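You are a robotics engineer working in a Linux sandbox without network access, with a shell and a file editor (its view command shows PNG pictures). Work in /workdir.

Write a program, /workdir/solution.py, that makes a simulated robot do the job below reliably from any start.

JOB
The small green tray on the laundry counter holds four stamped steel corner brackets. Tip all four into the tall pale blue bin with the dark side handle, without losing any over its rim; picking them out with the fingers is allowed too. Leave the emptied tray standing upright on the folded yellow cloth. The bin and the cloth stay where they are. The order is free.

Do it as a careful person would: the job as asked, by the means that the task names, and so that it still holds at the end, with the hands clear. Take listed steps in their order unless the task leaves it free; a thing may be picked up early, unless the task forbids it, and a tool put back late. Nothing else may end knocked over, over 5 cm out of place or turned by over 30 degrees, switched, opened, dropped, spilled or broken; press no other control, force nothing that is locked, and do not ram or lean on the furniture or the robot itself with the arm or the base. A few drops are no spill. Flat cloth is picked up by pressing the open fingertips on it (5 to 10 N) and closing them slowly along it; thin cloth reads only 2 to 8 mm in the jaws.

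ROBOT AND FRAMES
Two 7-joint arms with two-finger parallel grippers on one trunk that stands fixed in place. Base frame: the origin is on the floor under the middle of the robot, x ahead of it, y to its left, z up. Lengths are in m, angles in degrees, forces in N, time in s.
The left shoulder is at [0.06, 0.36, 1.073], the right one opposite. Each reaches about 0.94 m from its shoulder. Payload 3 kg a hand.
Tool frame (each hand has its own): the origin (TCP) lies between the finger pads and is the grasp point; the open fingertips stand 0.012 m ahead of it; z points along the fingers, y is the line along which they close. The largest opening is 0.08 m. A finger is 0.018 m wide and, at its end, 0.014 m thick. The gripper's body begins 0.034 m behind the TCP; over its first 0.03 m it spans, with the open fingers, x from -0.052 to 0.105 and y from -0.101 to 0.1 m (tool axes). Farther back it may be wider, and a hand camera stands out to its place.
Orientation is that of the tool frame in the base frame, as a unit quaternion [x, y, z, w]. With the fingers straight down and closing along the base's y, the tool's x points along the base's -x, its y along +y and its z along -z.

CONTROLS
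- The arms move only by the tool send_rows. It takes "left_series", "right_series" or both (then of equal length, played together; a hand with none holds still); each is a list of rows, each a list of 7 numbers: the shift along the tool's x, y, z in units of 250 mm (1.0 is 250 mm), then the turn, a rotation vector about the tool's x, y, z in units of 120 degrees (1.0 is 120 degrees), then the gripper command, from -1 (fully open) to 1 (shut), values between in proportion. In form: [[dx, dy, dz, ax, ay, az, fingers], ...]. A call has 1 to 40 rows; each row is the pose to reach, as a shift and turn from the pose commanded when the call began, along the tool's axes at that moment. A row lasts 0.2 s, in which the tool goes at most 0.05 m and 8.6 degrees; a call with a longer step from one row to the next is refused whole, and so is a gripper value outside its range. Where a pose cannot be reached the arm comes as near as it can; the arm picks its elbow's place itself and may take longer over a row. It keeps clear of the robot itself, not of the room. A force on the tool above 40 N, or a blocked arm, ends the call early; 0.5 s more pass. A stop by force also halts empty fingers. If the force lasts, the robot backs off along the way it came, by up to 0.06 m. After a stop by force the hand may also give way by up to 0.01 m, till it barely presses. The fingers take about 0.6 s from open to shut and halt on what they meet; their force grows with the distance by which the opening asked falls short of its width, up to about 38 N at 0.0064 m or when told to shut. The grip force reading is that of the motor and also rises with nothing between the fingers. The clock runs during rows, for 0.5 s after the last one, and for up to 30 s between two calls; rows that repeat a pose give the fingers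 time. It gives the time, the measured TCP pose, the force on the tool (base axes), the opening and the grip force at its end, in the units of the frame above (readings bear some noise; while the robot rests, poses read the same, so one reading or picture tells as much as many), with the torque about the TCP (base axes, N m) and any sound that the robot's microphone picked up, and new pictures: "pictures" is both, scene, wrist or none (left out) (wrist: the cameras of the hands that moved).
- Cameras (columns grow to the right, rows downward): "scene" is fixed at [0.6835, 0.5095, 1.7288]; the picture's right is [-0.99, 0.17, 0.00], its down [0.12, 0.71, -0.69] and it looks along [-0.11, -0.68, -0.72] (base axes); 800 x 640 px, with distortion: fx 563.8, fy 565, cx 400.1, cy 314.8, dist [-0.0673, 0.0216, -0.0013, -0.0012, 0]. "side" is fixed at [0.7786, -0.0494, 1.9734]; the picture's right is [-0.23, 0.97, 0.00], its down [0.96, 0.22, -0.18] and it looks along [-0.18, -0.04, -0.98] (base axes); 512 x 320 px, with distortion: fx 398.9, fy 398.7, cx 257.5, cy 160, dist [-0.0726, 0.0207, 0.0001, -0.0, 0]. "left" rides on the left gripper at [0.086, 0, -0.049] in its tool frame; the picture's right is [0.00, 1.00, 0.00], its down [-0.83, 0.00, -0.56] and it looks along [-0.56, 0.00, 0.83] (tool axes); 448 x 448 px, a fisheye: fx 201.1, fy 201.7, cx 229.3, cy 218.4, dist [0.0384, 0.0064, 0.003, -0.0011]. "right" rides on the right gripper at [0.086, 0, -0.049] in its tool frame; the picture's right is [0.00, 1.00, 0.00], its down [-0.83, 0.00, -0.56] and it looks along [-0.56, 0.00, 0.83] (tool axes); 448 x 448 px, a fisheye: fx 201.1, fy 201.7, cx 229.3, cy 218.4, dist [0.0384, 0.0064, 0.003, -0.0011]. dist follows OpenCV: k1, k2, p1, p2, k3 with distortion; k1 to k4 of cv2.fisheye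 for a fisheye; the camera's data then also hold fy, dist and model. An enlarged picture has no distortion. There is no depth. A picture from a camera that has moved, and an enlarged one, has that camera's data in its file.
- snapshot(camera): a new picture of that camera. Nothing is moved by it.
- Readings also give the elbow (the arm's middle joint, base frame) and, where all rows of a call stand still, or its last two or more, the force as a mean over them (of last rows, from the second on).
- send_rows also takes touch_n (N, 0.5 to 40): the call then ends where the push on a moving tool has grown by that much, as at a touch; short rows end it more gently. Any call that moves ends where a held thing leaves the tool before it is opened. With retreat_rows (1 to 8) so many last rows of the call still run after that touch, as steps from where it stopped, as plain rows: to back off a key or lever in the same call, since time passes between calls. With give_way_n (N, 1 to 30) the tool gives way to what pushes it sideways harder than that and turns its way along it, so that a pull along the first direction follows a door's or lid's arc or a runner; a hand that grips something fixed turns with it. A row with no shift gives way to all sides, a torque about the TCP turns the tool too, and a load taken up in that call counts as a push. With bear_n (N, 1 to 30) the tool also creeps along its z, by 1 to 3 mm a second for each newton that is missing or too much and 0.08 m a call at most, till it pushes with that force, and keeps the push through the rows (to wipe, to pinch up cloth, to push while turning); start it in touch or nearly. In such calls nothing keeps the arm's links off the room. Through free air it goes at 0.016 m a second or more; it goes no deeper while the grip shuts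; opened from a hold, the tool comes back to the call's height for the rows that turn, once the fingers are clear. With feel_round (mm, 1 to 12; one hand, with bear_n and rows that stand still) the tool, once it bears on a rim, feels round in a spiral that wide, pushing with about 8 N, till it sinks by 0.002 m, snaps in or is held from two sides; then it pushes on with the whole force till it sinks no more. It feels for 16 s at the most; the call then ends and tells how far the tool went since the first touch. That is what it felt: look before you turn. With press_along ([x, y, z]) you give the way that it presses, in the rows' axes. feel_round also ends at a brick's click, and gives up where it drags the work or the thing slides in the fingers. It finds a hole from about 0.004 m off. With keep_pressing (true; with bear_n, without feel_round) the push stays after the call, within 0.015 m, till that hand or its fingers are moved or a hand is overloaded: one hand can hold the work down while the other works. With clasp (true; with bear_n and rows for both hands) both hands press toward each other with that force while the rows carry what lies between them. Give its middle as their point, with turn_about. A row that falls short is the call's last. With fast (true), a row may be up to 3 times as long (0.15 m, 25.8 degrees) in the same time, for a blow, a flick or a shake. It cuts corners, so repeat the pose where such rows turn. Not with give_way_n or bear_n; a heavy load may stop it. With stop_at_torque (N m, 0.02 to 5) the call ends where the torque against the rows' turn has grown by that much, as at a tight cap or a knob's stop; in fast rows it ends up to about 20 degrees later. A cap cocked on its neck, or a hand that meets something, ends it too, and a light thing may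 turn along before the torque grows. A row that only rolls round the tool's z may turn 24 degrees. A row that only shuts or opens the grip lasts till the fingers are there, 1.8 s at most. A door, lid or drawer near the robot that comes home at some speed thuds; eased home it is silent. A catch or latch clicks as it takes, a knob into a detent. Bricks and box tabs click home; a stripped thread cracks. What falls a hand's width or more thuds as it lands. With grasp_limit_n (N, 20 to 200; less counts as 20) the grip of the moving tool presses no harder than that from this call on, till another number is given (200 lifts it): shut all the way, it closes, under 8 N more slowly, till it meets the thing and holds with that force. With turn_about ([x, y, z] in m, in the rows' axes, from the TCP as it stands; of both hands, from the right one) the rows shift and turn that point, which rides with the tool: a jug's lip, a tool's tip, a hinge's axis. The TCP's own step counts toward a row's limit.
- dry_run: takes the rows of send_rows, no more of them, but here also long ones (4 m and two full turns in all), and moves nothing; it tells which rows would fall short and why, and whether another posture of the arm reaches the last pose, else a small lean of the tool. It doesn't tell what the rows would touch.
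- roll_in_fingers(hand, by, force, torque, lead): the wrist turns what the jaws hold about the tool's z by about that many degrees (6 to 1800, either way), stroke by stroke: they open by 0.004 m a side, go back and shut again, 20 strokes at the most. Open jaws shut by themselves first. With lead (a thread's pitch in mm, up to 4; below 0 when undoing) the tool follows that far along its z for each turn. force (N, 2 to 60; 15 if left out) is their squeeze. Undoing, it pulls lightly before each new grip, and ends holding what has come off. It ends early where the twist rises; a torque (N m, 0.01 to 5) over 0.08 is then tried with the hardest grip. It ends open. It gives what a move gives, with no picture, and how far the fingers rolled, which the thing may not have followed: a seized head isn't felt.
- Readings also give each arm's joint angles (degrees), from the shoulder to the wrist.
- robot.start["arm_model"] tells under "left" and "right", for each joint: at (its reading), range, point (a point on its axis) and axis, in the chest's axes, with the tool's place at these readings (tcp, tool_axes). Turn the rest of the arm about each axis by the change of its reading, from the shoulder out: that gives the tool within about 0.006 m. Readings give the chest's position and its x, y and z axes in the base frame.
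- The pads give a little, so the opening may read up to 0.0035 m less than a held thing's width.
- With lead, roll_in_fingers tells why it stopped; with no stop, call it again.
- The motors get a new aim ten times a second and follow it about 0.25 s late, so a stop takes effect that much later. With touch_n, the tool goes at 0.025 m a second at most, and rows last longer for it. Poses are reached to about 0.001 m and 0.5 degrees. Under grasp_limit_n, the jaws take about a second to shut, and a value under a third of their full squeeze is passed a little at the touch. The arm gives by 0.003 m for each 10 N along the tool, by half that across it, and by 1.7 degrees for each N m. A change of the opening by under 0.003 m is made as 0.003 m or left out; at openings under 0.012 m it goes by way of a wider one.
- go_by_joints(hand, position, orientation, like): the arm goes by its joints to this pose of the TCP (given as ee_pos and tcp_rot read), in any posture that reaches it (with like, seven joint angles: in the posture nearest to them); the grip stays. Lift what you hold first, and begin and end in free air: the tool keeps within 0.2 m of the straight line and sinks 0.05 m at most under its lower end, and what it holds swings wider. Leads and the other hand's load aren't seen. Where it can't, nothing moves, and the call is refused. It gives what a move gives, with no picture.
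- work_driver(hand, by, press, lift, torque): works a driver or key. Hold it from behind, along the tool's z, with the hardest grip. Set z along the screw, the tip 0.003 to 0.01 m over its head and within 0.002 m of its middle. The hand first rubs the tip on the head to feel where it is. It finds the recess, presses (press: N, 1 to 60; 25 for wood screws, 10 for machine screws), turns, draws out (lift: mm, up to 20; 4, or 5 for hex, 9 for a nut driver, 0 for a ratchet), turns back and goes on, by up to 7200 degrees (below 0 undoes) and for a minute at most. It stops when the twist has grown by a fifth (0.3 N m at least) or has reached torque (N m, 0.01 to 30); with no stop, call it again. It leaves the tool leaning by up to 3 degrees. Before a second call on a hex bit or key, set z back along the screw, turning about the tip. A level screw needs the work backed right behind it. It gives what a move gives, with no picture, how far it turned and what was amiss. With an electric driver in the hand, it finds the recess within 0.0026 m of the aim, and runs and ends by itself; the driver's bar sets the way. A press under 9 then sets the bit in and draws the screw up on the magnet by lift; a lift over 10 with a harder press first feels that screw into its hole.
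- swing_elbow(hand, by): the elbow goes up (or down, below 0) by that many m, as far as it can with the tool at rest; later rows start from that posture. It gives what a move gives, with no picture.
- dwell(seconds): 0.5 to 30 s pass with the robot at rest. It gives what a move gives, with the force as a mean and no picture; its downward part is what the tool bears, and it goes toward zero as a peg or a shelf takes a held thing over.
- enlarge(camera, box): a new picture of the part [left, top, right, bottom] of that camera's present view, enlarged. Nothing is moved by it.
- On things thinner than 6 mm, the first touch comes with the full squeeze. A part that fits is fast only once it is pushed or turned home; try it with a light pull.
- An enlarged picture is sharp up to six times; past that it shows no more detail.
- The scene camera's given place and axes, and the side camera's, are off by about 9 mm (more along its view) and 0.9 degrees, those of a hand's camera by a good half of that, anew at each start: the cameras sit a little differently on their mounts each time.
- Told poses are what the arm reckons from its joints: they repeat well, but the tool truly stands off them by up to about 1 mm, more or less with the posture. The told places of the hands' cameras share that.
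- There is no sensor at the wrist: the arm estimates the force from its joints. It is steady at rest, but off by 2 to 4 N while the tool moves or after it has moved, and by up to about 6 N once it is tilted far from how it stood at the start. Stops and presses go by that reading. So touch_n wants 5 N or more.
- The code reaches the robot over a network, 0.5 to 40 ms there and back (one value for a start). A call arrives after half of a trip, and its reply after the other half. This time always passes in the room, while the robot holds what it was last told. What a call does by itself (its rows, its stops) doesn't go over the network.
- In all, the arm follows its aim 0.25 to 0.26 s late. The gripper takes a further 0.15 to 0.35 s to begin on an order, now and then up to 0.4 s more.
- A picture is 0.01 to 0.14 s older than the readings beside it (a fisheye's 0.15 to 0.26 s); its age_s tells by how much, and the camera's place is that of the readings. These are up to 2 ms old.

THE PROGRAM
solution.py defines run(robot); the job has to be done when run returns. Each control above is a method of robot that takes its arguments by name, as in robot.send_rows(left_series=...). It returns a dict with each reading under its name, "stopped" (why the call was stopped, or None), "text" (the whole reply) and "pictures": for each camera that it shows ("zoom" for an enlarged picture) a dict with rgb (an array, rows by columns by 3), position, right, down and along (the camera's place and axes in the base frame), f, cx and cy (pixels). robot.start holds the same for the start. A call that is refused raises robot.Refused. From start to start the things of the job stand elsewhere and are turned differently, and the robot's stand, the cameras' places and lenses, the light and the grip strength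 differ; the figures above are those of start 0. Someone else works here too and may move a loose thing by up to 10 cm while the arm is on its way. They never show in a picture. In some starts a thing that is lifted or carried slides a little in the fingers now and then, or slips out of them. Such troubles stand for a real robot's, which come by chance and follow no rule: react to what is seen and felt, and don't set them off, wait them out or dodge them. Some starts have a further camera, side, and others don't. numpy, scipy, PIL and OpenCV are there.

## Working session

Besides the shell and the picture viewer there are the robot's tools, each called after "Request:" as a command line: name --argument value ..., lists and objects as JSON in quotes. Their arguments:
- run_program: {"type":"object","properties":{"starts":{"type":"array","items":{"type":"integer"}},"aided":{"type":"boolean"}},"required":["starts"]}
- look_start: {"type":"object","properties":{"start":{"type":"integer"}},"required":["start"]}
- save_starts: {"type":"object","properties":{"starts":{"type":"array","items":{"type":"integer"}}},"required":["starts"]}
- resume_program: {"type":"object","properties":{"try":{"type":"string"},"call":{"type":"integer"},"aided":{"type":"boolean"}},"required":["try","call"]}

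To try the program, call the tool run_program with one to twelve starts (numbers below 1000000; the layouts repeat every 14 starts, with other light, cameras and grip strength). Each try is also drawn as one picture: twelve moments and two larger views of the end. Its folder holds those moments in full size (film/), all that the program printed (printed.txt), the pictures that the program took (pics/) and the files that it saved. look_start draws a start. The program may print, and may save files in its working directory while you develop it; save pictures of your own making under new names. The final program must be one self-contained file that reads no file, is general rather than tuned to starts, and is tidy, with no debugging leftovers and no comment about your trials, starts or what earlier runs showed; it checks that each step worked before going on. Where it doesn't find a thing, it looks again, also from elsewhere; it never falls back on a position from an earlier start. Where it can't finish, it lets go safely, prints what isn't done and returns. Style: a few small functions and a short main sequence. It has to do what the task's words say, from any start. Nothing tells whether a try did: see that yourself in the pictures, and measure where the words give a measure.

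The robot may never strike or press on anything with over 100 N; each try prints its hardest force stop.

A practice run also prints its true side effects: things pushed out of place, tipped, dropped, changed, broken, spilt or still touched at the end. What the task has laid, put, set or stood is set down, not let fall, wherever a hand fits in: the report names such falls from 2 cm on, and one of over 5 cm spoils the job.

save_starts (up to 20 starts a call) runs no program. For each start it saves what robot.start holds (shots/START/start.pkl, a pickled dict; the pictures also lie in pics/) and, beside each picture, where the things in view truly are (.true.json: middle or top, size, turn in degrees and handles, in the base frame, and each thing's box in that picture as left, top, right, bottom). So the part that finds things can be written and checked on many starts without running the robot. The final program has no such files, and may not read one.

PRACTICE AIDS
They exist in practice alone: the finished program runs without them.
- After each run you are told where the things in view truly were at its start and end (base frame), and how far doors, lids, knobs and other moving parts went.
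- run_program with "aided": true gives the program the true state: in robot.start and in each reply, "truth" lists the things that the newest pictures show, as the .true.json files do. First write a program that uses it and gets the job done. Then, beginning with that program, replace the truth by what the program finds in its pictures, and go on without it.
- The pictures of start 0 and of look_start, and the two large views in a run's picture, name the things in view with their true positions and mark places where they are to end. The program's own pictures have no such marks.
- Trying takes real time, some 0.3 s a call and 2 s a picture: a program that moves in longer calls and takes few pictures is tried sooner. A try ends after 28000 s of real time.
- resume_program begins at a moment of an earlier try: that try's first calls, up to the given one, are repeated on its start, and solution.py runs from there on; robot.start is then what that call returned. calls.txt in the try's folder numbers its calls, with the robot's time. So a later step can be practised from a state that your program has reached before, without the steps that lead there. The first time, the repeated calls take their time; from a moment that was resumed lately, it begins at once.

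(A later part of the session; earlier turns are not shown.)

```bash
cd /workdir; ls; ls dev runs | head -80; wc -l dev/main.py; sed -n 1,330p dev/main.py
```

```text
dev
pics
runs
shots
solution.py
start0
dev:
__pycache__
brk.py
collect.py
data.py
digest.py
geo.py
lay.py
m_scene0.png
m_scene1.png
main.py
mot.py
mount.pkl
mv.py
old
summary.py
t1.py
t10.py
t11.py
t2.py
t3.py
t4.py
t5.py
t6.py
t7.py
t8.py
t9.py
tracer.py
v.png
vis.py

runs:
002_start6
003_start10
004_start0
004_start1
005_start10
005_start11
005_start12
005_start13
005_start2
005_start3
005_start4
005_start5
005_start6
005_start7
005_start8
005_start9
006_start14
006_start17
006_start19
006_start20
006_start21
006_start22
009_start28
009_start33
010_start31
010_start34
010_start35
010_start36
010_start37
010_start39
877 dev/main.py
"""Put the four brackets from the green tray into the blue bin, then stand the tray on the yellow cloth.

The right hand picks the brackets out one by one and the left hand carries the tray. Things are found with the
hands' cameras: tray, bin and cloth by their coloured outlines, the shiny brackets by their edges.
"""
import itertools
from collections import namedtuple

import cv2
import numpy as np
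from scipy.optimize import least_squares
from scipy.spatial import ConvexHull
from scipy.spatial.transform import Rotation

BRACKETS = 4
COUNTER = 0.92
LEG, WIDTH, SHEET = 0.039, 0.016, 0.002
SHOULDER = {"left": np.array([0.06, 0.36, 1.073]), "right": np.array([0.06, -0.36, 1.073])}
MIRROR = {"left": -1, "right": 1}
UP = np.array([0.0, 0.0, 1.0])
SURE, LIKELY = 0.38, 0.28  # how well a bracket has to match the pictures

Block = namedtuple("Block", "centre size axes margin", defaults=(np.eye(3), 0.0))
Bracket = namedtuple("Bracket", "match corner axes")
Grip = namedtuple("Grip", "points across opening own others doubt")
Pinch = namedtuple("Pinch", "cost pose opening")


# Geometry


def unit(vectors):
    return vectors / (np.linalg.norm(vectors, axis=-1, keepdims=True) + 1e-12)


def distance(a, b):
    return np.linalg.norm(np.subtract(a, b), axis=-1)


def heading(degrees):
    angle = np.radians(degrees)
    return np.stack([np.cos(angle), np.sin(angle), 0 * angle], -1)


def rotation(vectors):
    return Rotation.from_rotvec(vectors).as_matrix()


def grid(*steps):
    return np.array(list(itertools.product(*steps)), float)


def balls(low, high, radius):
    """Rows (x, y, z, radius) of balls that fill a box."""
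    counts = np.ceil((np.subtract(high, low) - 2 * radius) / (1.3 * radius)).astype(int) + 1
    return grid(*(np.linspace(a + radius, b - radius, n) for a, b, n in zip(low, high, counts)), [radius])


def gap(points, blocks):
    """How far each point is from the nearest block, less that block's margin."""
    gaps = np.full(points.shape[:-1], np.inf)
    for centre, size, axes, margin in blocks:
        x, y, z = out = np.moveaxis(np.abs((points - centre) @ axes) - np.divide(size, 2), -1, 0)
        inside = np.minimum(np.maximum(np.maximum(x, y), z), 0)
        gaps = np.minimum(gaps, np.sqrt(sum(np.maximum(o, 0) ** 2 for o in out)) + inside - margin)
    return gaps


class Box:
    """The tray, the bin or the cloth. Its pose is the middle of its foot, its yaw and two tilts, in radians.

    Up to the height `pale` its colour may be lost in the counter's glow.
    """

    def __init__(self, colour, size, pale=0.0, pose=None):
        self.colour, self.size, self.pale, self.pose = colour, np.array(size), pale, pose

    def at(self, pose):
        return Box(self.colour, self.size, self.pale, pose)

    def axes(self):
        return rotation([*self.pose[4:], 0]) @ rotation(self.pose[3] * UP)

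    def place(self, points):
        return points @ self.axes().T + self.pose[:3]

    def rings(self, grow=0.0, lowest=0.0, corner=0.0075, taper=0.003):
        """Points round the foot, or the given lowest level, and round the rim."""
        ring = heading(np.add.outer([0, 90, 180, 270], [1, 30, 60, 89]).ravel())
        foot = np.sign(ring) * (self.size / 2 - corner) + (corner + grow - taper) * ring
        return self.place(np.vstack([foot + lowest * UP, foot + taper * ring + self.size * UP]))

    def block(self, margin=0.0):
        return Block(self.place(self.size * UP / 2), self.size, self.axes(), margin)

    def walls(self, margin=0.0, thickness=0.004):
        """The four walls and the floor."""
        sides = np.vstack([np.eye(3)[:2], -np.eye(3)])
        return [Block(self.place((side * (self.size - thickness) + self.size * UP) / 2),
                      np.where(side, thickness, self.size), self.axes(), margin) for side in sides]


class Room:
    """What is known of the counter's front edge and of the things on the counter."""

    def __init__(self):
        self.edge, self.remaining, self.tray_stands = None, BRACKETS, False
        self.tray = Box("green", (0.12, 0.11, 0.025))
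        self.bin = Box("blue", (0.17, 0.15, 0.15), pale=0.07)
        self.cloth = Box("yellow", (0.2, 0.2, 0.025))

    def locate(self, views):
        self.edge = counter_edge(views)
        return all(fit_box(box, views, STANDING) is not None for box in (self.bin, self.cloth))

    def cloth_top(self):
        return self.cloth.pose[:3] + 0.021 * UP

    def counter(self, raised=0.0):
        return Block((self.edge + 1, 0, COUNTER - 0.5 + raised), (2, 3, 1))

    def bin_blocks(self):
        """The bin's walls, and room for a handle on either long side."""
        handles = [Block(self.bin.place(np.array([0, y, 0.085])), (0.016, 0.05, 0.1), self.bin.axes(), 0.01)
                   for y in (-0.1, 0.1)]
        return self.bin.walls(0.012) + handles

    def obstacles(self, low=0.045):
        """The bin, the counter with what lies low on it, the boiler, its knobs, and what stands at the back."""
        behind = [Block((self.edge + back + 0.5, 0, COUNTER + height + 0.5), (1, 3, 1))
                  for back, height in ((0.33, 0.225), (0.3, 0.35), (0.385, 0))]
        return [*self.bin_blocks(), self.counter(low), *behind]


# Pictures

SPOTS = np.stack(np.meshgrid(np.arange(0.35, 1.0, 0.004), np.arange(-0.5, 0.5, 0.004), COUNTER), -1)[:, :, 0]
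STANDING = np.array([0.1, 0.1, 0, 2, 0, 0] + [0] * 6)  # leeway of a box's pose and of the camera's mounting
TILTED = STANDING + np.array([0, 0, 0.02, 0, 0.15, 0.15] + [0] * 6)
CALIBRATING = STANDING + np.array([0] * 6 + [0.005] * 3 + [0.007] * 3)


def view_of(picture):
    return dict(picture, axes=np.array([picture["right"], picture["down"], picture["along"]], float))


def remount(view, mount):
    """The view as it is if the camera sits shifted and turned by this much."""
    return dict(view, position=view["position"] + mount[:3] @ view["axes"], axes=rotation(mount[3:]) @ view["axes"])


def project(view, points):
    x, y, z = np.moveaxis((points - view["position"]) @ view["axes"].T, -1, 0)
    if view.get("model") == "fisheye":
        radius = np.hypot(x, y) + 1e-9
        angle = np.arctan2(radius, z)
        scale = angle * np.polyval([*view["dist"][::-1], 1], angle ** 2) / radius
    else:
        scale = 1 / np.maximum(z, 1e-3)
    return np.stack([view["f"] * x * scale + view["cx"], view.get("fy", view["f"]) * y * scale + view["cy"]], -1)


def sample(image, pixels):
    return cv2.remap(np.float32(image), np.float32(pixels), None, cv2.INTER_NEAREST)


def pixels_per_mm(view, point):
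    return view["f"] / 1000 / distance(view["position"], point)


def colour_mask(view, colour):
    r, g, b = np.moveaxis(cv2.GaussianBlur(np.float32(view["rgb"]), (0, 0), 1.0) + 2, -1, 0)
    mask = {"green": (g > 1.1 * r) & (g > 1.2 * b),
            "blue": (b > 1.02 * r) & (g > 1.06 * r) & (g < 1.2 * b),
            "yellow": (b < 0.4 * g) & (g > 0.62 * r) & (g < r) & (r > 70)}[colour]
    return cv2.medianBlur(np.uint8(mask & (g > 14)), 3)


def patch_of(view, box):
    """The largest patch of the box's colour over the counter: its outline in pixels and its middle, or None."""
    mask = colour_mask(view, box.colour)
    labels = mask * cv2.connectedComponents(cv2.dilate(mask, np.ones((7, 7))))[1]
    over = sample(labels, project(view, SPOTS + box.size * UP / 2)).astype(int)
    votes = np.bincount(over[over > 0], minlength=1)
    if votes.max() < 120:
        return None
    outlines = cv2.findContours(np.uint8(labels == votes.argmax()), cv2.RETR_EXTERNAL, cv2.CHAIN_APPROX_NONE)[0]
    return np.vstack(outlines)[:, 0], SPOTS[over == votes.argmax()].mean(0)


def beyond(pixels, corners):
    """How far each pixel lies outside the corners' convex hull."""
    sides = ConvexHull(corners, qhull_options="QJ").equations
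    return (pixels @ sides[:, :2].T + sides[:, 2]).max(axis=1)


def silhouette(view, outline):
    """Pixels of an outline that are neither at the picture's border nor in a notch."""
    inside = np.all((outline > 2) & (outline < np.array(view["rgb"].shape[1::-1]) - 3), axis=1)
    pixels = outline[inside & (beyond(outline, outline) > -2)]
    return pixels[::max(1, len(pixels) // 120)]


def misfit(view, pixels, box):
    """How far, in mm, each pixel of a silhouette lies off the box's outline."""
    whole, upper = (beyond(pixels, project(view, box.rings(lowest=z))) + 0.5 for z in (0, box.pale))
    return (np.maximum(whole, 0) + np.minimum(upper, 0)) / pixels_per_mm(view, box.place(box.size * UP / 2))


def fit_box(box, views, leeway):
    """Set the box's pose by the views. Gives the camera's mounting error, or None if the box isn't seen in them."""
    seen = [(view, silhouette(view, patch[0]), patch[1]) for view in views if (patch := patch_of(view, box))]
    if sum(len(pixels) for _, pixels, _ in seen) < 40:
        return None

    def residuals(steps, guess):
        pose, mount = np.split(guess + steps * leeway, 2)
        return np.concatenate([misfit(remount(v, mount), pixels, box.at(pose)) / 3 for v, pixels, _ in seen] + [steps])

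    guesses = [np.r_[np.mean([middle for *_, middle in seen], axis=0), yaw, [0] * 8] for yaw in np.arange(4) * np.pi / 4]
    fits = [least_squares(residuals, np.zeros(12), args=(g,), loss="soft_l1", f_scale=0.25, max_nfev=40) for g in guesses]
    fit, guess = min(zip(fits, guesses), key=lambda pair: pair[0].cost)
    if np.median(np.abs(fit.fun)) > 1.5:
        return None
    box.pose, mount = np.split(guess + fit.x * leeway, 2)
    return mount


def in_place(view, box, within):
    """Whether the view shows the box within so many mm of where it was."""
    patch = patch_of(view, box)
    pixels = silhouette(view, patch[0]) if patch else []
    return len(pixels) > 20 and np.percentile(np.abs(misfit(view, pixels, box)), 70) < within


def counter_edge(views):
    """The x at which the dark floor gives way to the bright counter."""
    spots = SPOTS[np.abs(SPOTS[:, 0, 1]) < 0.3]
    bright = np.vstack([sample(np.log(view["rgb"].mean(-1) + 5), project(view, spots)) for view in views])
    steps = np.median(bright[:, 4:] - bright[:, :-4], axis=0)
    return spots[0, 2 + steps[:len(steps) // 2].argmax(), 0]


# Brackets: their legs run from the corner along x and y, their width along z

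SECTORS = 12
TIPS = np.array([(x, y, z) for x, y in ((0, 0), (LEG, 0), (0, LEG)) for z in (-WIDTH / 2, WIDTH / 2)])
PLATES = ([0, 1, 3, 2], [0, 1, 5, 4])
RAILS = grid(np.linspace(0.1, 0.9, 5) * LEG, [0], (-WIDTH / 2, WIDTH / 2))
WIRE = np.vstack([RAILS, RAILS[:, [1, 0, 2]], *(grid([x], [y], (-0.005, 0, 0.005)) for x, y, _ in TIPS[::2])])
WIRE_AXIS = np.repeat([0, 1, 2], [10, 10, 9])
WIRE_FACES = WIRE + np.multiply.outer([0.5, -0.5], (WIRE == 0) * [SHEET, SHEET, 0])
RESTS = unit(np.array([(0, 1, 0), (0, 0, 1), (-1, -1, 0)]))  # which way is up when a bracket rests on a flat top


def bracket_attitudes():
    """Turns of a bracket to try: the resting ones, and an even spread of leaning ones."""
    height = np.linspace(-0.99, 0.99, 160)[:, None]
    spiral = np.sqrt(1 - height ** 2) * heading(137.5 * np.arange(160)) + height * UP
    yaws = rotation(np.radians(np.arange(0, 360, 9))[:, None] * UP)
    ups = [*RESTS, *spiral[spiral[:, 1] >= spiral[:, 0]]]
    return np.vstack([yaws @ Rotation.align_vectors(UP, up)[0].as_matrix() for up in ups])


def resting(axes):
    return (axes[..., 2, :] @ RESTS.T).max(-1) > 0.9999


def bracket_blocks(bracket):
    return [Block(bracket.corner + bracket.axes[:, leg] * LEG / 2, size, bracket.axes)
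            for leg, size in enumerate([(LEG, SHEET, WIDTH), (SHEET, LEG, WIDTH)])]


def gradient(channels):
    """The strength and the direction of a colour picture's gradient."""
    gx, gy = (cv2.Sobel(channels, -1, *order, scale=1 / 8) for order in ((1, 0), (0, 1)))
    doubled = ((gx + 1j * gy) ** 2).sum(-1)
    return np.sqrt(np.abs(doubled)), np.angle(doubled) / 2


def edge_weights(view, tone, room):
    """Low weights for the edges that tray, cloth and bin have of their own."""
    weight, hue_change = np.ones(tone.shape[:2], np.float32), gradient(tone - tone.mean(-1, keepdims=True))[0]
    for box in (room.tray, room.cloth, room.bin):
        inner = cv2.erode(colour_mask(view, box.colour), np.ones((3, 3))) > 0
        weight[inner] = np.clip(hue_change[inner] / 0.02 - 0.3, 0.25, 1)
        if box is not room.tray and (patch := patch_of(view, box)):
            cv2.polylines(weight, [cv2.convexHull(patch[0])], True, 0.25, int(4 * pixels_per_mm(view, patch[1])) + 1)
    rims = [room.tray.rings(0.002), room.tray.rings(-0.004)[16:]]
    walls = cv2.fillPoly(0 * weight, [cv2.convexHull(np.int32(project(view, rim))) for rim in rims], 1)
    return np.where(walls, 0.15, weight)


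def edge_pixels(view, room):
    """Strength, 0 to 1, and direction of a picture's thinned edges."""
    tone = cv2.GaussianBlur(np.log(np.float32(view["rgb"]) + 16), (0, 0), 1.3)
    strength, across = gradient(tone)
    pixels, step = np.dstack(np.indices(strength.shape)[::-1]), np.dstack([np.cos(across), np.sin(across)])
    beside = [cv2.remap(strength, np.float32(pixels + s * step), None, cv2.INTER_LINEAR) for s in (1, -1)]
    ridges = (strength >= np.maximum(*beside)) * np.tanh(np.maximum(strength - 2 * np.median(strength), 0) / 0.025)
    return np.float32(ridges * edge_weights(view, tone, room)), across + np.pi / 2


def edge_maps(edges, blur):
    """For each sector of directions, how near to an edge in that direction each pixel lies."""
    strength, direction = edges
    maps = np.zeros((SECTORS, *strength.shape), np.float32)
    on = strength > 0
    maps[:, on] = strength[on] * np.cos(direction[on] - np.arange(SECTORS)[:, None] * np.pi / SECTORS) ** 24
    return np.minimum(np.array([cv2.GaussianBlur(m, (0, 0), blur) for m in maps]) * np.float32(2.5 * blur), 1)


def sector(view, points, directions):
    step = project(view, points + 0.001 * directions) - project(view, points)
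    return np.round(np.arctan2(step[..., 1], step[..., 0]) * SECTORS / np.pi).astype(int) % SECTORS


def wire_match(views, maps, corners, axes):
    """How well brackets at these poses lie on edges in all the views, 0 to 1; either face of the sheet may show."""
    directions = axes.transpose(0, 2, 1)
    points = corners[:, None] + WIRE_FACES[:, None] @ directions
    evidence = 0
    for view, stack in zip(views, maps):
        pixels = np.clip(np.round(project(view, points)).astype(int), 0, np.array(stack.shape[:0:-1]) - 1)
        faces = stack[sector(view, corners[:, None], directions)[:, WIRE_AXIS], pixels[..., 1], pixels[..., 0]]
        evidence += np.sqrt(0.75 * faces.max(0) + 0.25 * faces.min(0) + 0.01) / len(views)
    return (evidence ** 2).mean(-1)


def bracket_guesses(views, maps, centre, floors, reach=0.08, cell=0.002):
```

```bash
cd /workdir; sed -n 330,900p dev/main.py
```

```text
def bracket_guesses(views, maps, centre, floors, reach=0.08, cell=0.002):
    """The best corners and axes among all attitudes at all places round the centre, lowest point on a floor."""
    pad, size = int(LEG / cell) + 2, 2 * int(reach / cell) + 1
    line = (np.arange(size + 2 * pad) - pad - size // 2) * cell
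    heights = np.arange(min(floors), max(floors) + 0.06, cell)
    voxels = np.stack(np.meshgrid(heights, centre[1] + line, centre[0] + line, indexing="ij")[::-1], -1)
    pixels = [np.float32(project(view, voxels.reshape(-1, len(line), 3))) for view in views]
    volumes = [[np.sqrt(sample(m, p) + 0.01).reshape(voxels.shape[:3]) for m in stack] for p, stack in zip(pixels, maps)]
    attitudes = bracket_attitudes()
    sectors = np.stack([sector(view, centre, attitudes.transpose(0, 2, 1)) for view in views], -1)
    merged = {key: (sum(volume[k] for volume, k in zip(volumes, key)) / len(views)) ** 2
              for key in set(map(tuple, sectors.reshape(-1, len(views))))}
    found = []
    for floor, (axes, keys, rests) in itertools.product(floors, zip(attitudes, sectors, resting(attitudes))):
        lift = floor + SHEET / 2 - (TIPS @ axes[2]).min()
        cells = np.round((WIRE @ axes.T + (lift - heights[0]) * UP) / cell).astype(int) + [pad, pad, 0]
        layers = [merged[tuple(key)] for key in keys]
        total = sum(layers[a][k, j:j + size, i:i + size] for (i, j, k), a in zip(cells.tolist(), WIRE_AXIS)) / len(WIRE)
        for _ in range(BRACKETS if rests else 1):
            j, i = np.unravel_index(total.argmax(), total.shape)
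            found.append(Bracket(total[j, i] + 0.05 * rests, np.r_[centre[:2] + line[[i + pad, j + pad]], lift], axes))
            total[max(j - 5, 0):j + 6, max(i - 5, 0):i + 6] = 0
    _, corners, axes = zip(*sorted(found, key=lambda bracket: -bracket.match)[:1500])
    return np.array(corners), np.array(axes)


def settle(views, maps, corner, axes):
    """Nudge a bracket's pose, by ever smaller steps, until it lies best on the edges."""
    steps = np.random.default_rng(0).normal(size=(12, 100, 6)) * np.repeat([0.001, 0.05], 3)
    steps[:, 0] = 0
    for step in steps * 0.85 ** np.arange(12)[:, None, None]:
        turned = rotation(step[:, 3:]) @ axes
        corners = corner + step[:, :3] + (axes - turned) @ WIRE.mean(0)
        matches = wire_match(views, maps, corners, turned)
        corner, axes = corners[matches.argmax()], turned[matches.argmax()]
    return Bracket(matches.max(), corner, axes)


def find_brackets(views, room, centre):
    """The brackets round the centre and outside the bin, no more than remain; each one found takes its edges away."""
    if len(views) < 2:
        return []
    scales = [pixels_per_mm(view, centre) for view in views]
    edges = [edge_pixels(view, room) for view in views]
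    floors = [COUNTER + 0.003] + [COUNTER + 0.022] * int(gap(centre, [room.cloth.block()]) < 0.08)
    corners, axes = bracket_guesses(views, [edge_maps(e, 1.2 * s) for e, s in zip(edges, scales)], centre, floors)
    bonus = 0.05 * resting(axes) - (gap(corners, [room.bin.block()]) < 0)
    found = []
    while len(found) < room.remaining:
        coarse, fine = ([edge_maps(e, blur * s) for e, s in zip(edges, scales)] for blur in (1.0, 0.55))
        order = np.argsort(-wire_match(views, coarse, corners, axes) - bonus)[:40]
        best = max((settle(views, fine, corners[k], axes[k]) for k in order), key=lambda bracket: bracket.match)
        if best.match < LIKELY:
            break
        found.append(best)
        for view, (strength, _), scale in zip(views, edges, scales):
            tips = np.int32(np.round(project(view, best.corner + TIPS @ best.axes.T)))
            cv2.polylines(strength, [tips[plate] for plate in PLATES], True, 0, int(3.5 * scale) + 1)
    return found


# The arms. A hand pose is (x, y, z, yaw, lean along x, lean along y), with the angles in degrees

FINGER = np.vstack([balls((-0.009, 0, -0.009), (0.009, 0.014, 0.012), 0.004),
                    balls((-0.01, 0.002, -0.022), (0.01, 0.02, -0.008), 0.005),
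                    balls((-0.011, 0.004, -0.036), (0.011, 0.026, -0.02), 0.007)])
PALM = np.vstack([balls((-0.03, -0.102, -0.058), (0.03, 0.102, -0.034), 0.012),
                  balls((-0.033, -0.103, -0.16), (0.033, 0.103, -0.05), 0.02),
                  balls((-0.053, -0.02, -0.09), (-0.03, 0.02, -0.034), 0.01),
                  balls((0.03, -0.01, -0.095), (0.07, 0.01, -0.05), 0.01),
                  balls((0.066, -0.02, -0.075), (0.106, 0.02, -0.034), 0.01),
                  balls((-0.049, -0.049, -0.31), (0.049, 0.049, -0.09), 0.049)])
NOTHING = np.zeros((0, 4))


def hand_shape(opening, load=NOTHING):
    finger = FINGER + [0, opening / 2, 0, 0]
    return np.vstack([PALM, finger, finger * [1, -1, 1, 1], load])


def tool_axes(poses):
    yaw, lean_x, lean_y = np.moveaxis(np.radians(poses[..., 3:]), -1, 0)
    lean = rotation(np.stack([lean_y, -lean_x, 0 * yaw], -1))
    return lean @ rotation(np.multiply.outer(yaw, UP)) @ np.diag([-1.0, 1.0, -1.0])


def shifted(poses, shift):
    return np.concatenate([poses[..., :3] + shift, poses[..., 3:]], -1)


def backed(poses, by=0.06):
    return shifted(poses, -by * tool_axes(poses)[..., 2])


def spread(poses, step):
    """Poses along the straight legs between these, at most `step` and 7 degrees apart, without the first."""
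    legs = []
    for a, b in zip(poses, poses[1:]):
        count = max(distance(a[:3], b[:3]) / step, (abs(a[3] - b[3]) + distance(a[4:], b[4:])) / 7)
        legs.append(np.linspace(a, b, int(count) + 2)[1:])
    return np.vstack(legs)


class Arm:
    """One arm: where it reaches, its moves and its camera."""

    def __init__(self, robot, side):
        self.robot, self.side, self.reading = robot, side, robot.start
        self.opening, self.mount, self.calibrated = self.width(), np.zeros(6), False
        camera, (position, axes) = view_of(robot.start["pictures"][side]), self.frame()
        self.lens = dict(camera, position=(camera["position"] - position) @ axes, axes=camera["axes"] @ axes)

    def width(self):
        return self.reading[f"{self.side}_gripper_width"]

    def holds(self):
        return self.opening == 0 and self.width() > 0.001

    def frame(self):
        position, quaternion = (self.reading[f"{self.side}_{name}"] for name in ("ee_pos", "tcp_rot"))
        return np.array(position), Rotation.from_quat(quaternion).as_matrix()

    def pose(self):
        return self.pose_for(*self.frame())

    def pose_for(self, position, axes):
        """The hand pose with these tool axes, its yaw counted within the wrist's range."""
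        along = axes[..., 2]
        lean = unit(along[..., :2]) * np.degrees(np.arccos(np.clip(-along[..., 2:], -1, 1)))
        pose = np.concatenate([position, 0 * lean[..., :1], lean], -1)
        turn = np.swapaxes(tool_axes(pose), -1, -2) @ axes
        pose[..., 3] = np.degrees(np.arctan2(turn[..., 0, 1], turn[..., 0, 0]))
        pose[..., 3] += 360 * MIRROR[self.side] * np.round(self.twist(pose) / 360)
        return pose

    def twist(self, poses):
        """About how far the last joint is from the middle of its range."""
        out = poses[..., :2] - SHOULDER[self.side][:2] - 0.0036 * poses[..., 4:]
        return (np.degrees(np.arctan2(out[..., 1], out[..., 0])) - poses[..., 3]) * MIRROR[self.side] + 45

    def wrist(self, poses):
        along = tool_axes(poses)[..., 2]
        flange = poses[..., :3] - 0.207 * along
        back = SHOULDER[self.side] - flange
        return flange + 0.088 * unit(back - np.sum(back * along, -1, keepdims=True) * along)

    def reaches(self, poses):
        stretch = distance(self.wrist(poses), SHOULDER[self.side])
        return (stretch < 0.71) & (stretch > 0.35) & (np.abs(self.twist(poses)) < 150)

    def clearance(self, poses, shape, blocks):
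        """For each pose, the least gap between the blocks and this shape in the tool frame or the forearm."""
        wrist = self.wrist(poses)
        back = unit(SHOULDER[self.side] - wrist)
        forearm = [wrist + k * unit(back + 0.15 * UP) + s * unit(np.cross(back, UP))
                   for k, s in grid((0, 0.08, 0.16), (-0.06, 0, 0.06))]
        hand = shape[:, :3] @ tool_axes(poses).transpose(0, 2, 1) + poses[:, None, :3]
        return np.minimum((gap(hand, blocks) - shape[:, 3]).min(1), gap(np.array(forearm), blocks).min(0) - 0.055)

    def can_go(self, way, shape, blocks, least=0.0):
        poses = spread(way, 0.015)
        return self.reaches(poses[1:]).all() and self.clearance(poses, shape, blocks).min() >= least

    def exits(self, pose, shape, blocks, least=0.0):
        """Raised poses that can be reached straight from this one, the nearest first."""
        for height, aside, back in grid((0.215, 0.25), (0, 0.06, -0.06), (0, 0.025, 0.05, 0.1, 0.16)):
            raised = shifted(pose, [-back, aside, max(0, COUNTER + height - pose[2])])
            if self.can_go([pose, raised], shape, blocks, least):
                yield raised

    def route(self, goal, shape, blocks):
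        """The way points of the shortest of a few simple ways to the goal that is in reach and clear, or None."""
        start = self.pose()
        least = min(0, self.clearance(start[None], shape, blocks)[0]) - 0.001
        if not self.reaches(goal) or self.clearance(goal[None], shape, blocks)[0] < 0:
            return None
        if self.can_go([start, goal], shape, blocks, least):
            return [goal]
        out, back = ([[], *([p] for p in itertools.islice(self.exits(end, shape, blocks, least), 5))] for end in (start, goal))
        ways = sorted((np.array([start, *a, *b, goal]) for a in out for b in back),
                      key=lambda way: distance(way[1:, :3], way[:-1, :3]).sum())
        return next((list(way[1:]) for way in ways if self.can_go(way, shape, blocks, least)), None)

    def move(self, poses, opening=None, rest=1, **options):
        """Go through the poses and rest at the last; False if the hand didn't get there."""
        self.opening = self.opening if opening is None else opening
        path = spread([self.pose(), *poses, *[poses[-1]] * rest], 0.025)
        for part in np.array_split(path, len(path) // 35 + 1):
            position, axes = self.frame()
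            turns = Rotation.from_matrix(axes.T @ tool_axes(part)).as_rotvec(degrees=True)
            fingers = np.full(len(part), np.clip(1 - self.opening / 0.04, -1, 1))
            rows = np.c_[(part[:, :3] - position) @ axes / 0.25, turns / 120, fingers]
            self.reading = self.robot.send_rows(**{f"{self.side}_series": rows.tolist()}, **options)
            if self.reading["stopped"]:
                return False
        return distance(self.frame()[0], path[-1, :3]) < 0.006

    def go(self, goals, blocks, opening, load=NOTHING):
        """Go to the first of the goals to which there is a clear way."""
        way = next(filter(None, (self.route(goal, hand_shape(opening, load), blocks) for goal in goals)), None)
        return way is not None and self.move(way, opening)

    def set_jaws(self, opening):
        self.move([self.pose()], opening, rest=3)

    def park(self, blocks):
        return self.go([np.array([0.42, -0.42 * MIRROR[self.side], 1.28, 0, 0, 0])], blocks, 0.08)

    def wide_view(self):
        return remount(view_of(self.robot.snapshot(camera=self.side)["pictures"][self.side]), self.mount)

    def close_view(self, target, radius=0.105):
        position, axes = self.frame()
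        ring = np.vstack([target + radius * heading(np.arange(0, 360, 30)) + z * UP for z in (0, 0.035)])
        pixels = project(self.lens, (ring - position) @ axes)
        half = np.clip(np.ptp(pixels, axis=0).max() / 2, 38, 150)
        middle = np.clip((pixels.min(0) + pixels.max(0)) / 2, half, np.array(self.lens["rgb"].shape[1::-1]) - half)
        box = [int(v) for v in (*(middle - half), *(middle + half))]
        return remount(view_of(self.robot.enlarge(camera=self.side, box=box)["pictures"]["zoom"]), self.mount)


# Looking


class Stuck(Exception):
    """The job can't go on."""


def lookouts(arm):
    """High poses from which the hand's camera sees the whole work place."""
    return [np.array([x, y * MIRROR[arm.side], 1.27, 0, lean, 0])
            for x, y, lean in ((0.52, -0.08, 10), (0.58, -0.32, 10), (0.66, -0.15, 0), (0.45, -0.2, 20))]


def view_poses(arm, target, turn, slant):
    """Hand poses that look down on the target from one side, the best first."""
    out = target - SHOULDER[arm.side]
    bearing = np.degrees(np.arctan2(out[1], out[0])) / 2
    options = grid((0, 8, 16, 24, -12, -24), (0.24, 0.2, 0.28), (0, 12, 24, 36), (1, 0.6, 1.6))
    for extra, height, lean, share in options[np.argsort(np.abs(options - [0, 0.24, 0, 1]) @ [1, 200, 0.3, 25])]:
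        if lean - 30 <= slant + extra - 34 <= lean + 2:
            yaw = bearing + share * turn
            pose = np.r_[0, 0, 0, yaw, lean * heading(yaw)[:2]]
            eye = target + height * (UP - np.tan(np.radians(slant + extra)) * heading(yaw))
            yield eye, shifted(pose, eye - tool_axes(pose) @ arm.lens["position"])


def look_at(arm, room, target):
    """Close views of the target from three sides, where the bin doesn't hide it."""
    views = []
    for turn, slant in ((-45, 26), (0, 6), (45, 26)):
        poses = (pose for eye, pose in view_poses(arm, target, turn, slant)
                 if gap(np.linspace(target + 0.03 * UP, eye), [room.bin.block()]).min() > 0.01)
        if arm.go(poses, room.obstacles(), 0.08):
            views.append(arm.close_view(target))
    return views


def look_at_tray(arm, room):
    """Find the tray afresh and give the close views of it. An arm's first ones also calibrate its camera."""
    for lookout in [None, *lookouts(arm)]:
        if lookout is not None:
            arm.go([lookout], room.obstacles(), 0.08)
        patch = patch_of(arm.wide_view(), room.tray)
        views = look_at(arm, room, patch[1]) if patch else []
        mount = fit_box(room.tray, views, TILTED if arm.calibrated else CALIBRATING) if len(views) > 1 else None
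        if mount is not None and distance(room.tray.pose[:2], patch[1][:2]) < 0.035:
            arm.mount, arm.calibrated = arm.mount + mount, True
            return [remount(view, mount) for view in views]
    raise Stuck("the tray can't be found")


def survey(arm, room):
    """Find the counter's edge, the bin, the cloth and the tray; gives the close views of the tray."""
    wide = []
    for lookout in lookouts(arm):
        arm.move([lookout], 0.08)
        wide.append(arm.wide_view())
        if len(wide) > 1 and room.locate(wide):
            close = look_at_tray(arm, room)
            room.locate([remount(view, arm.mount) for view in wide])
            return close
    raise Stuck("the bin or the cloth can't be found")


# Pinching. A tweak shifts a pinch along the tool's axes, then turns it about them

TWEAKS = grid([0], (0, -0.003, 0.003), (0, -0.004, -0.007), (0, -12, 12), np.arange(-36, 37, 12), (0, -15, 15))
TWEAK_COSTS = np.array([0, 200, 350, 0.15, 0.02, 0.1])
SQUARE_TWEAKS = TWEAKS[(TWEAKS[:, [2, 3, 5]] == 0).all(1)]
ROOMY, CRAMPED = 0.004, -0.002  # the gap round the open fingers that is wanted, and the least that is tried


def pinch_poses(arm, grip, tweaks, misses):
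    """The poses in reach for a grip from about above, with what speaks against each, the best first."""
    along = unit(grip.across[2] * grip.across - UP)
    square = np.stack([np.cross(grip.across, along), grip.across, along], -1)
    axes = np.vstack([square * flip @ rotation(np.radians(tweaks[:, 3:])) for flip in (1, (-1, -1, 1))])
    tweaks = np.tile(tweaks, (2, 1))
    poses = np.vstack([arm.pose_for(point + (axes @ tweaks[:, :3, None])[..., 0], axes) for point in grip.points])
    costs = (np.tile(np.abs(tweaks) @ TWEAK_COSTS, len(grip.points)) + distance(poses[:, 4:], 0) / 15
             + np.abs(arm.twist(poses) - 30) / 100 + grip.doubt)
    for miss in misses:
        costs += 3 * (distance(poses[:, :3], miss[:3]) < 0.012) * (np.abs(np.sin(np.radians(poses[:, 3] - miss[3]))) < 0.4)
    order = np.argsort(np.where(arm.reaches(poses) & arm.reaches(backed(poses)), costs, np.inf))[:3000]
    return poses[order], costs[order]


def best_pinch(arm, room, grips, tweaks, misses, suits):
    """The best pinch that has room for the fingers, nothing else between them, a way to it, and that suits."""
    best = Pinch(np.inf, None, None)
    for grip in grips:
        shape = hand_shape(grip.opening)
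        between = balls((-0.009, -grip.opening / 2, -0.009), (0.009, grip.opening / 2, 0.012), 0.004)
        ranked = pinch_poses(arm, grip, tweaks, misses)
        for poses, costs in zip(*(np.array_split(column, len(column) // 100 + 1) for column in ranked)):
            if not len(costs) or costs[0] >= best.cost:
                break
            gaps = np.minimum(arm.clearance(poses, shape[shape[:, 2] > -0.08], grip.own + grip.others),
                              arm.clearance(poses, between, grip.others))
            costs = np.where(gaps > CRAMPED, costs + 1000 * np.maximum(ROOMY - gaps, 0), np.inf)
            for k in np.argsort(costs):
                pinch = Pinch(costs[k], poses[k], grip.opening)
                if pinch.cost >= best.cost:
                    break
                if (arm.can_go([backed(pinch.pose), pinch.pose], shape, room.obstacles(low=-0.004)) and suits(pinch)
                        and arm.route(backed(pinch.pose), shape, room.obstacles())):
                    best = pinch
    return best if best.cost < np.inf else None


def bracket_grips(room, brackets, misses):
    """Each bracket can be pinched across its width, or by the faces of either leg."""
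    shares = np.linspace(0.1, 0.85, 7)[:, None]
    for bracket in brackets:
        others = [room.counter(), room.cloth.block(), *room.tray.walls()]
        others += [block for other in brackets if other is not bracket for block in bracket_blocks(other)]
        legs = [bracket.corner + shares * LEG * axis for axis in bracket.axes.T[:2]]
        doubt = 40 * max(0, SURE - trust(bracket, misses))
        for points, axis, thickness in ((np.vstack(legs), 2, WIDTH), (legs[0][3:], 1, SHEET), (legs[1][3:], 0, SHEET)):
            if abs(bracket.axes[2, axis]) < 0.75:
                yield Grip(points, bracket.axes[:, axis], thickness + 0.014, bracket_blocks(bracket), others, doubt)


def trust(bracket, misses):
    middle = bracket.corner + bracket.axes @ WIRE.mean(0)
    return bracket.match - 0.04 * sum(distance(miss[:3], middle) < 0.03 for miss in misses)


def tray_grips(room, brackets):
    """The tray can be pinched near the middle of each wall."""
    tray, walls = room.tray, room.tray.walls()
    others = [room.counter(), room.cloth.block(), *(block for bracket in brackets for block in bracket_blocks(bracket))]
    for k, wall in enumerate(walls[:4]):
        across, along, up = tray.axes().T[[k % 2, 1 - k % 2, 2]]
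        points = wall.centre + 0.007 * up + np.outer((0, -0.012, 0.012), along)
        yield Grip(points, across, 0.018, [wall], others + walls[:k] + walls[k + 1:], 0)


def take(arm, room, pinch):
    """Go over the place, check that the tray hasn't been moved, go down gently and close; True if something is held."""
    hover = backed(pinch.pose)
    if not arm.go([hover], room.obstacles(), pinch.opening) or tray_moved(arm, room):
        return False
    if not arm.move([pinch.pose], touch_n=8):
        arm.move([backed(arm.pose(), 0.003)])
    if distance(arm.pose()[:3], pinch.pose[:3]) < 0.009:
        arm.set_jaws(0)
        if arm.holds():
            return True
        arm.set_jaws(pinch.opening)
    arm.move([hover])
    return False


def tray_moved(arm, room):
    """Whether the tray, if the hand is near its place, has left that place."""
    return distance(arm.pose()[:2], room.tray.pose[:2]) < 0.1 and not in_place(arm.wide_view(), room.tray, 7)


def set_down(arm, height):
    """Lower what the hand holds till it stands, which is expected with the hand at that height; let go and rise."""
    for _ in range(3):
        pose = arm.pose()
        if pose[2] < height + 0.008:
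            break
        arm.move([shifted(pose, (height - 0.008 - pose[2]) * UP)], touch_n=6)
    arm.set_jaws(arm.width() + 0.014)
    arm.move([backed(arm.pose())])


# The tray


def move_tray(arm, room, brackets, goal, lift, misses):
    """Pinch the tray by a wall and stand it on the goal, lifted so far above it on the way; False if no pinch suits."""
    tray = room.tray
    level = rotation([*-tray.pose[4:], 0])
    body = tray.place(grid(*np.linspace(-tray.size[:2] / 2, tray.size[:2] / 2, 7).T, [0.012]))
    blocks = room.obstacles(low=-0.004) + ([] if lift else [room.cloth.block(0.003)])

    def way_from(pose):
        end = arm.pose_for(goal + level @ (pose[:3] - tray.pose[:3]), level @ tool_axes(pose))
        return [np.r_[pose[:2], max(end[2] + lift, pose[2]), end[3:]], shifted(end, lift * UP), end, backed(end)]

    def suits(pinch):
        load = np.insert((body - pinch.pose[:3]) @ tool_axes(pinch.pose), 3, 0.004, axis=1)
        least = min(0, arm.clearance(pinch.pose[None], load, blocks)[0] - 0.001)
        return arm.can_go([pinch.pose, *way_from(pinch.pose)], hand_shape(pinch.opening, load), blocks, least)

    pinch = best_pinch(arm, room, tray_grips(room, brackets), SQUARE_TWEAKS, misses, suits)
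    if pinch and take(arm, room, pinch):
        *carry, end, _ = way_from(arm.pose())
        arm.move(carry)
        set_down(arm, end[2] if arm.holds() else np.inf)
    elif pinch:
        misses.append(pinch.pose)
    return pinch is not None


def elbow_room(arm, room, spots):
    """How far the tray would stand from the counter's edge, the limit of the arm's reach, the bin and the cloth."""
    return np.min([spots[..., 0] - room.edge, 0.85 - distance(spots[..., :2], SHOULDER[arm.side][:2]),
                   gap(spots + 0.05 * UP, room.bin_blocks()), 4 * (gap(spots, [room.cloth.block()]) - 0.055)], axis=0)


def make_room(arm, room, brackets, misses):
    """Slide the tray to where there is room to work in it, unless it has nearly that much; True if that was tried."""
    here = room.tray.pose[:3]
    spots = SPOTS[(SPOTS[..., 1] > room.bin.pose[1]) & (SPOTS[..., 1] < room.cloth.pose[1])]
    goal = spots[np.argmax(elbow_room(arm, room, spots) - 0.1 * distance(spots, here))]
    gain = elbow_room(arm, room, goal) - elbow_room(arm, room, here)
    return gain > 0.035 and len(misses) < 3 and move_tray(arm, room, brackets, goal, 0, misses)


def stand_tray_on_cloth(arm, room):
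    """Carry the tray until it is seen to stand level in the middle of the cloth."""
    misses = []
    for _ in range(8):
        look_at_tray(arm, room)
        fit_box(room.cloth, [arm.wide_view()], STANDING)
        room.tray_stands = distance(room.tray.pose[:3], room.cloth_top()) < 0.025 and distance(room.tray.pose[4:], 0) < 0.15
        if room.tray_stands or not move_tray(arm, room, [], room.cloth_top(), 0.022, misses):
            break


# The brackets

BRACKET_LOAD = np.array([[0, 0, 0.005, 0.042]])


def search_spots(room, near):
    """Places that cover the counter round the tray, those next to the given point first."""
    spots = np.r_[room.tray.pose[:2], COUNTER] + 0.13 * grid(range(-2, 3), range(-3, 4), [0])
    spots[:, 0] = np.maximum(spots[:, 0], room.edge + 0.05)
    spots = np.unique(spots[(distance(spots, room.tray.pose[:3]) > 0.05) & (distance(spots[:, :2], near[:2]) < 0.3)
                            & (spots[:, 0] < room.edge + 0.4) & (gap(spots + 0.05 * UP, [room.bin.block()]) > 0)], axis=0)
    return spots[np.argsort(distance(spots, near))]


def next_pinch(arm, room, in_tray, near, misses):
    """The best pinch on a bracket in the tray or, while none is sure, on the counter round the given point."""
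    around = (find_brackets(look_at(arm, room, spot), room, spot) for spot in search_spots(room, near))
    pinches = []
    for brackets in itertools.chain([in_tray], around):
        pinch = best_pinch(arm, room, bracket_grips(room, brackets, misses), TWEAKS, misses, lambda _: True)
        pinches += [pinch] if pinch else []
        if pinch and max(trust(bracket, misses) for bracket in brackets) >= SURE:
            break
    return min(pinches, key=lambda pinch: pinch.cost, default=None)


def drop_way(arm, room):
    """A pose over the bin and one in its mouth, leaning back as far as what hangs over the bin demands."""
    shape, rim = hand_shape(WIDTH + 0.02, BRACKET_LOAD), room.bin.place(room.bin.size * UP)
    for back, height, lean in grid(np.arange(0, 0.085, 0.012), (0, 0.02, 0.04, 0.06), (0, 12, 20, 28, 36)):
        over, mouth = (np.r_[rim + shift, 0, lean, 0] for shift in ([-back, 0, 0.065], [-back / 2, 0, height]))
        if arm.can_go([over, over, mouth], shape, room.obstacles()):
            return over, mouth
    raise Stuck("there is no way into the bin")


def lift_bracket(arm, room):
    """Raise the bracket to carrying height; if the jaws turn out to hold the tray's wall, put that back instead."""
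    start = arm.pose()
    if arm.move([backed(start, 0.03)]) and arm.width() < WIDTH / 2 and tray_moved(arm, room):
        set_down(arm, start[2])
        return False
    raised = next(arm.exits(arm.pose(), hand_shape(WIDTH, BRACKET_LOAD), room.obstacles(low=-0.03)), None)
    if raised is not None and arm.holds():
        arm.move([raised], rest=0)
    return True


def drop_in_bin(arm, room):
    """Take the bracket over the bin, check that the bin is there, and let go in its mouth; False if it slipped before."""
    for _ in range(4):
        if not arm.holds():
            return False
        over, mouth = drop_way(arm, room)
        if arm.go([over], room.obstacles(), 0, BRACKET_LOAD):
            view = arm.wide_view()
            if in_place(view, room.bin, 10):
                arm.move([mouth], touch_n=10)
                arm.set_jaws(WIDTH + 0.02)
                arm.move([over])
                return True
            fit_box(room.bin, [view], STANDING)
    raise Stuck("the hand can't get over the bin")


def empty_tray(arm, room, views):
    """Bring the brackets to the bin one by one, looking afresh before each and for any that has slipped."""
    near, misses, tray_misses = room.tray.pose[:3], [], []
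    for _ in range(6 * BRACKETS):
        brackets = find_brackets(views, room, room.tray.pose[:3])
        if not make_room(arm, room, brackets, tray_misses):
            pinch = next_pinch(arm, room, brackets, near, misses)
            if pinch is None:
                return
            if not (take(arm, room, pinch) and lift_bracket(arm, room)):
                misses.append(pinch.pose)
            elif drop_in_bin(arm, room):
                room.remaining -= 1
            else:
                near, misses = arm.pose()[:3], []
                arm.move([backed(arm.pose(), 0.03)])
        if not room.remaining:
            return
        views = look_at_tray(arm, room)


def run(robot):
    left, right, room = Arm(robot, "left"), Arm(robot, "right"), Room()
    try:
        left.park([])
        empty_tray(right, room, survey(right, room))
        right.park(room.obstacles())
        stand_tray_on_cloth(left, room)
        left.park(room.obstacles())
    except (Stuck, robot.Refused) as trouble:
        print(f"Stopped: {trouble}.")
        for arm in filter(Arm.holds, (left, right)):
            set_down(arm, COUNTER + 0.02)
    if room.remaining:
        print(f"Not done: {room.remaining} of the brackets are not known to be in the bin.")
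    if not room.tray_stands:
        print("Not done: the tray does not stand on the cloth.")
```

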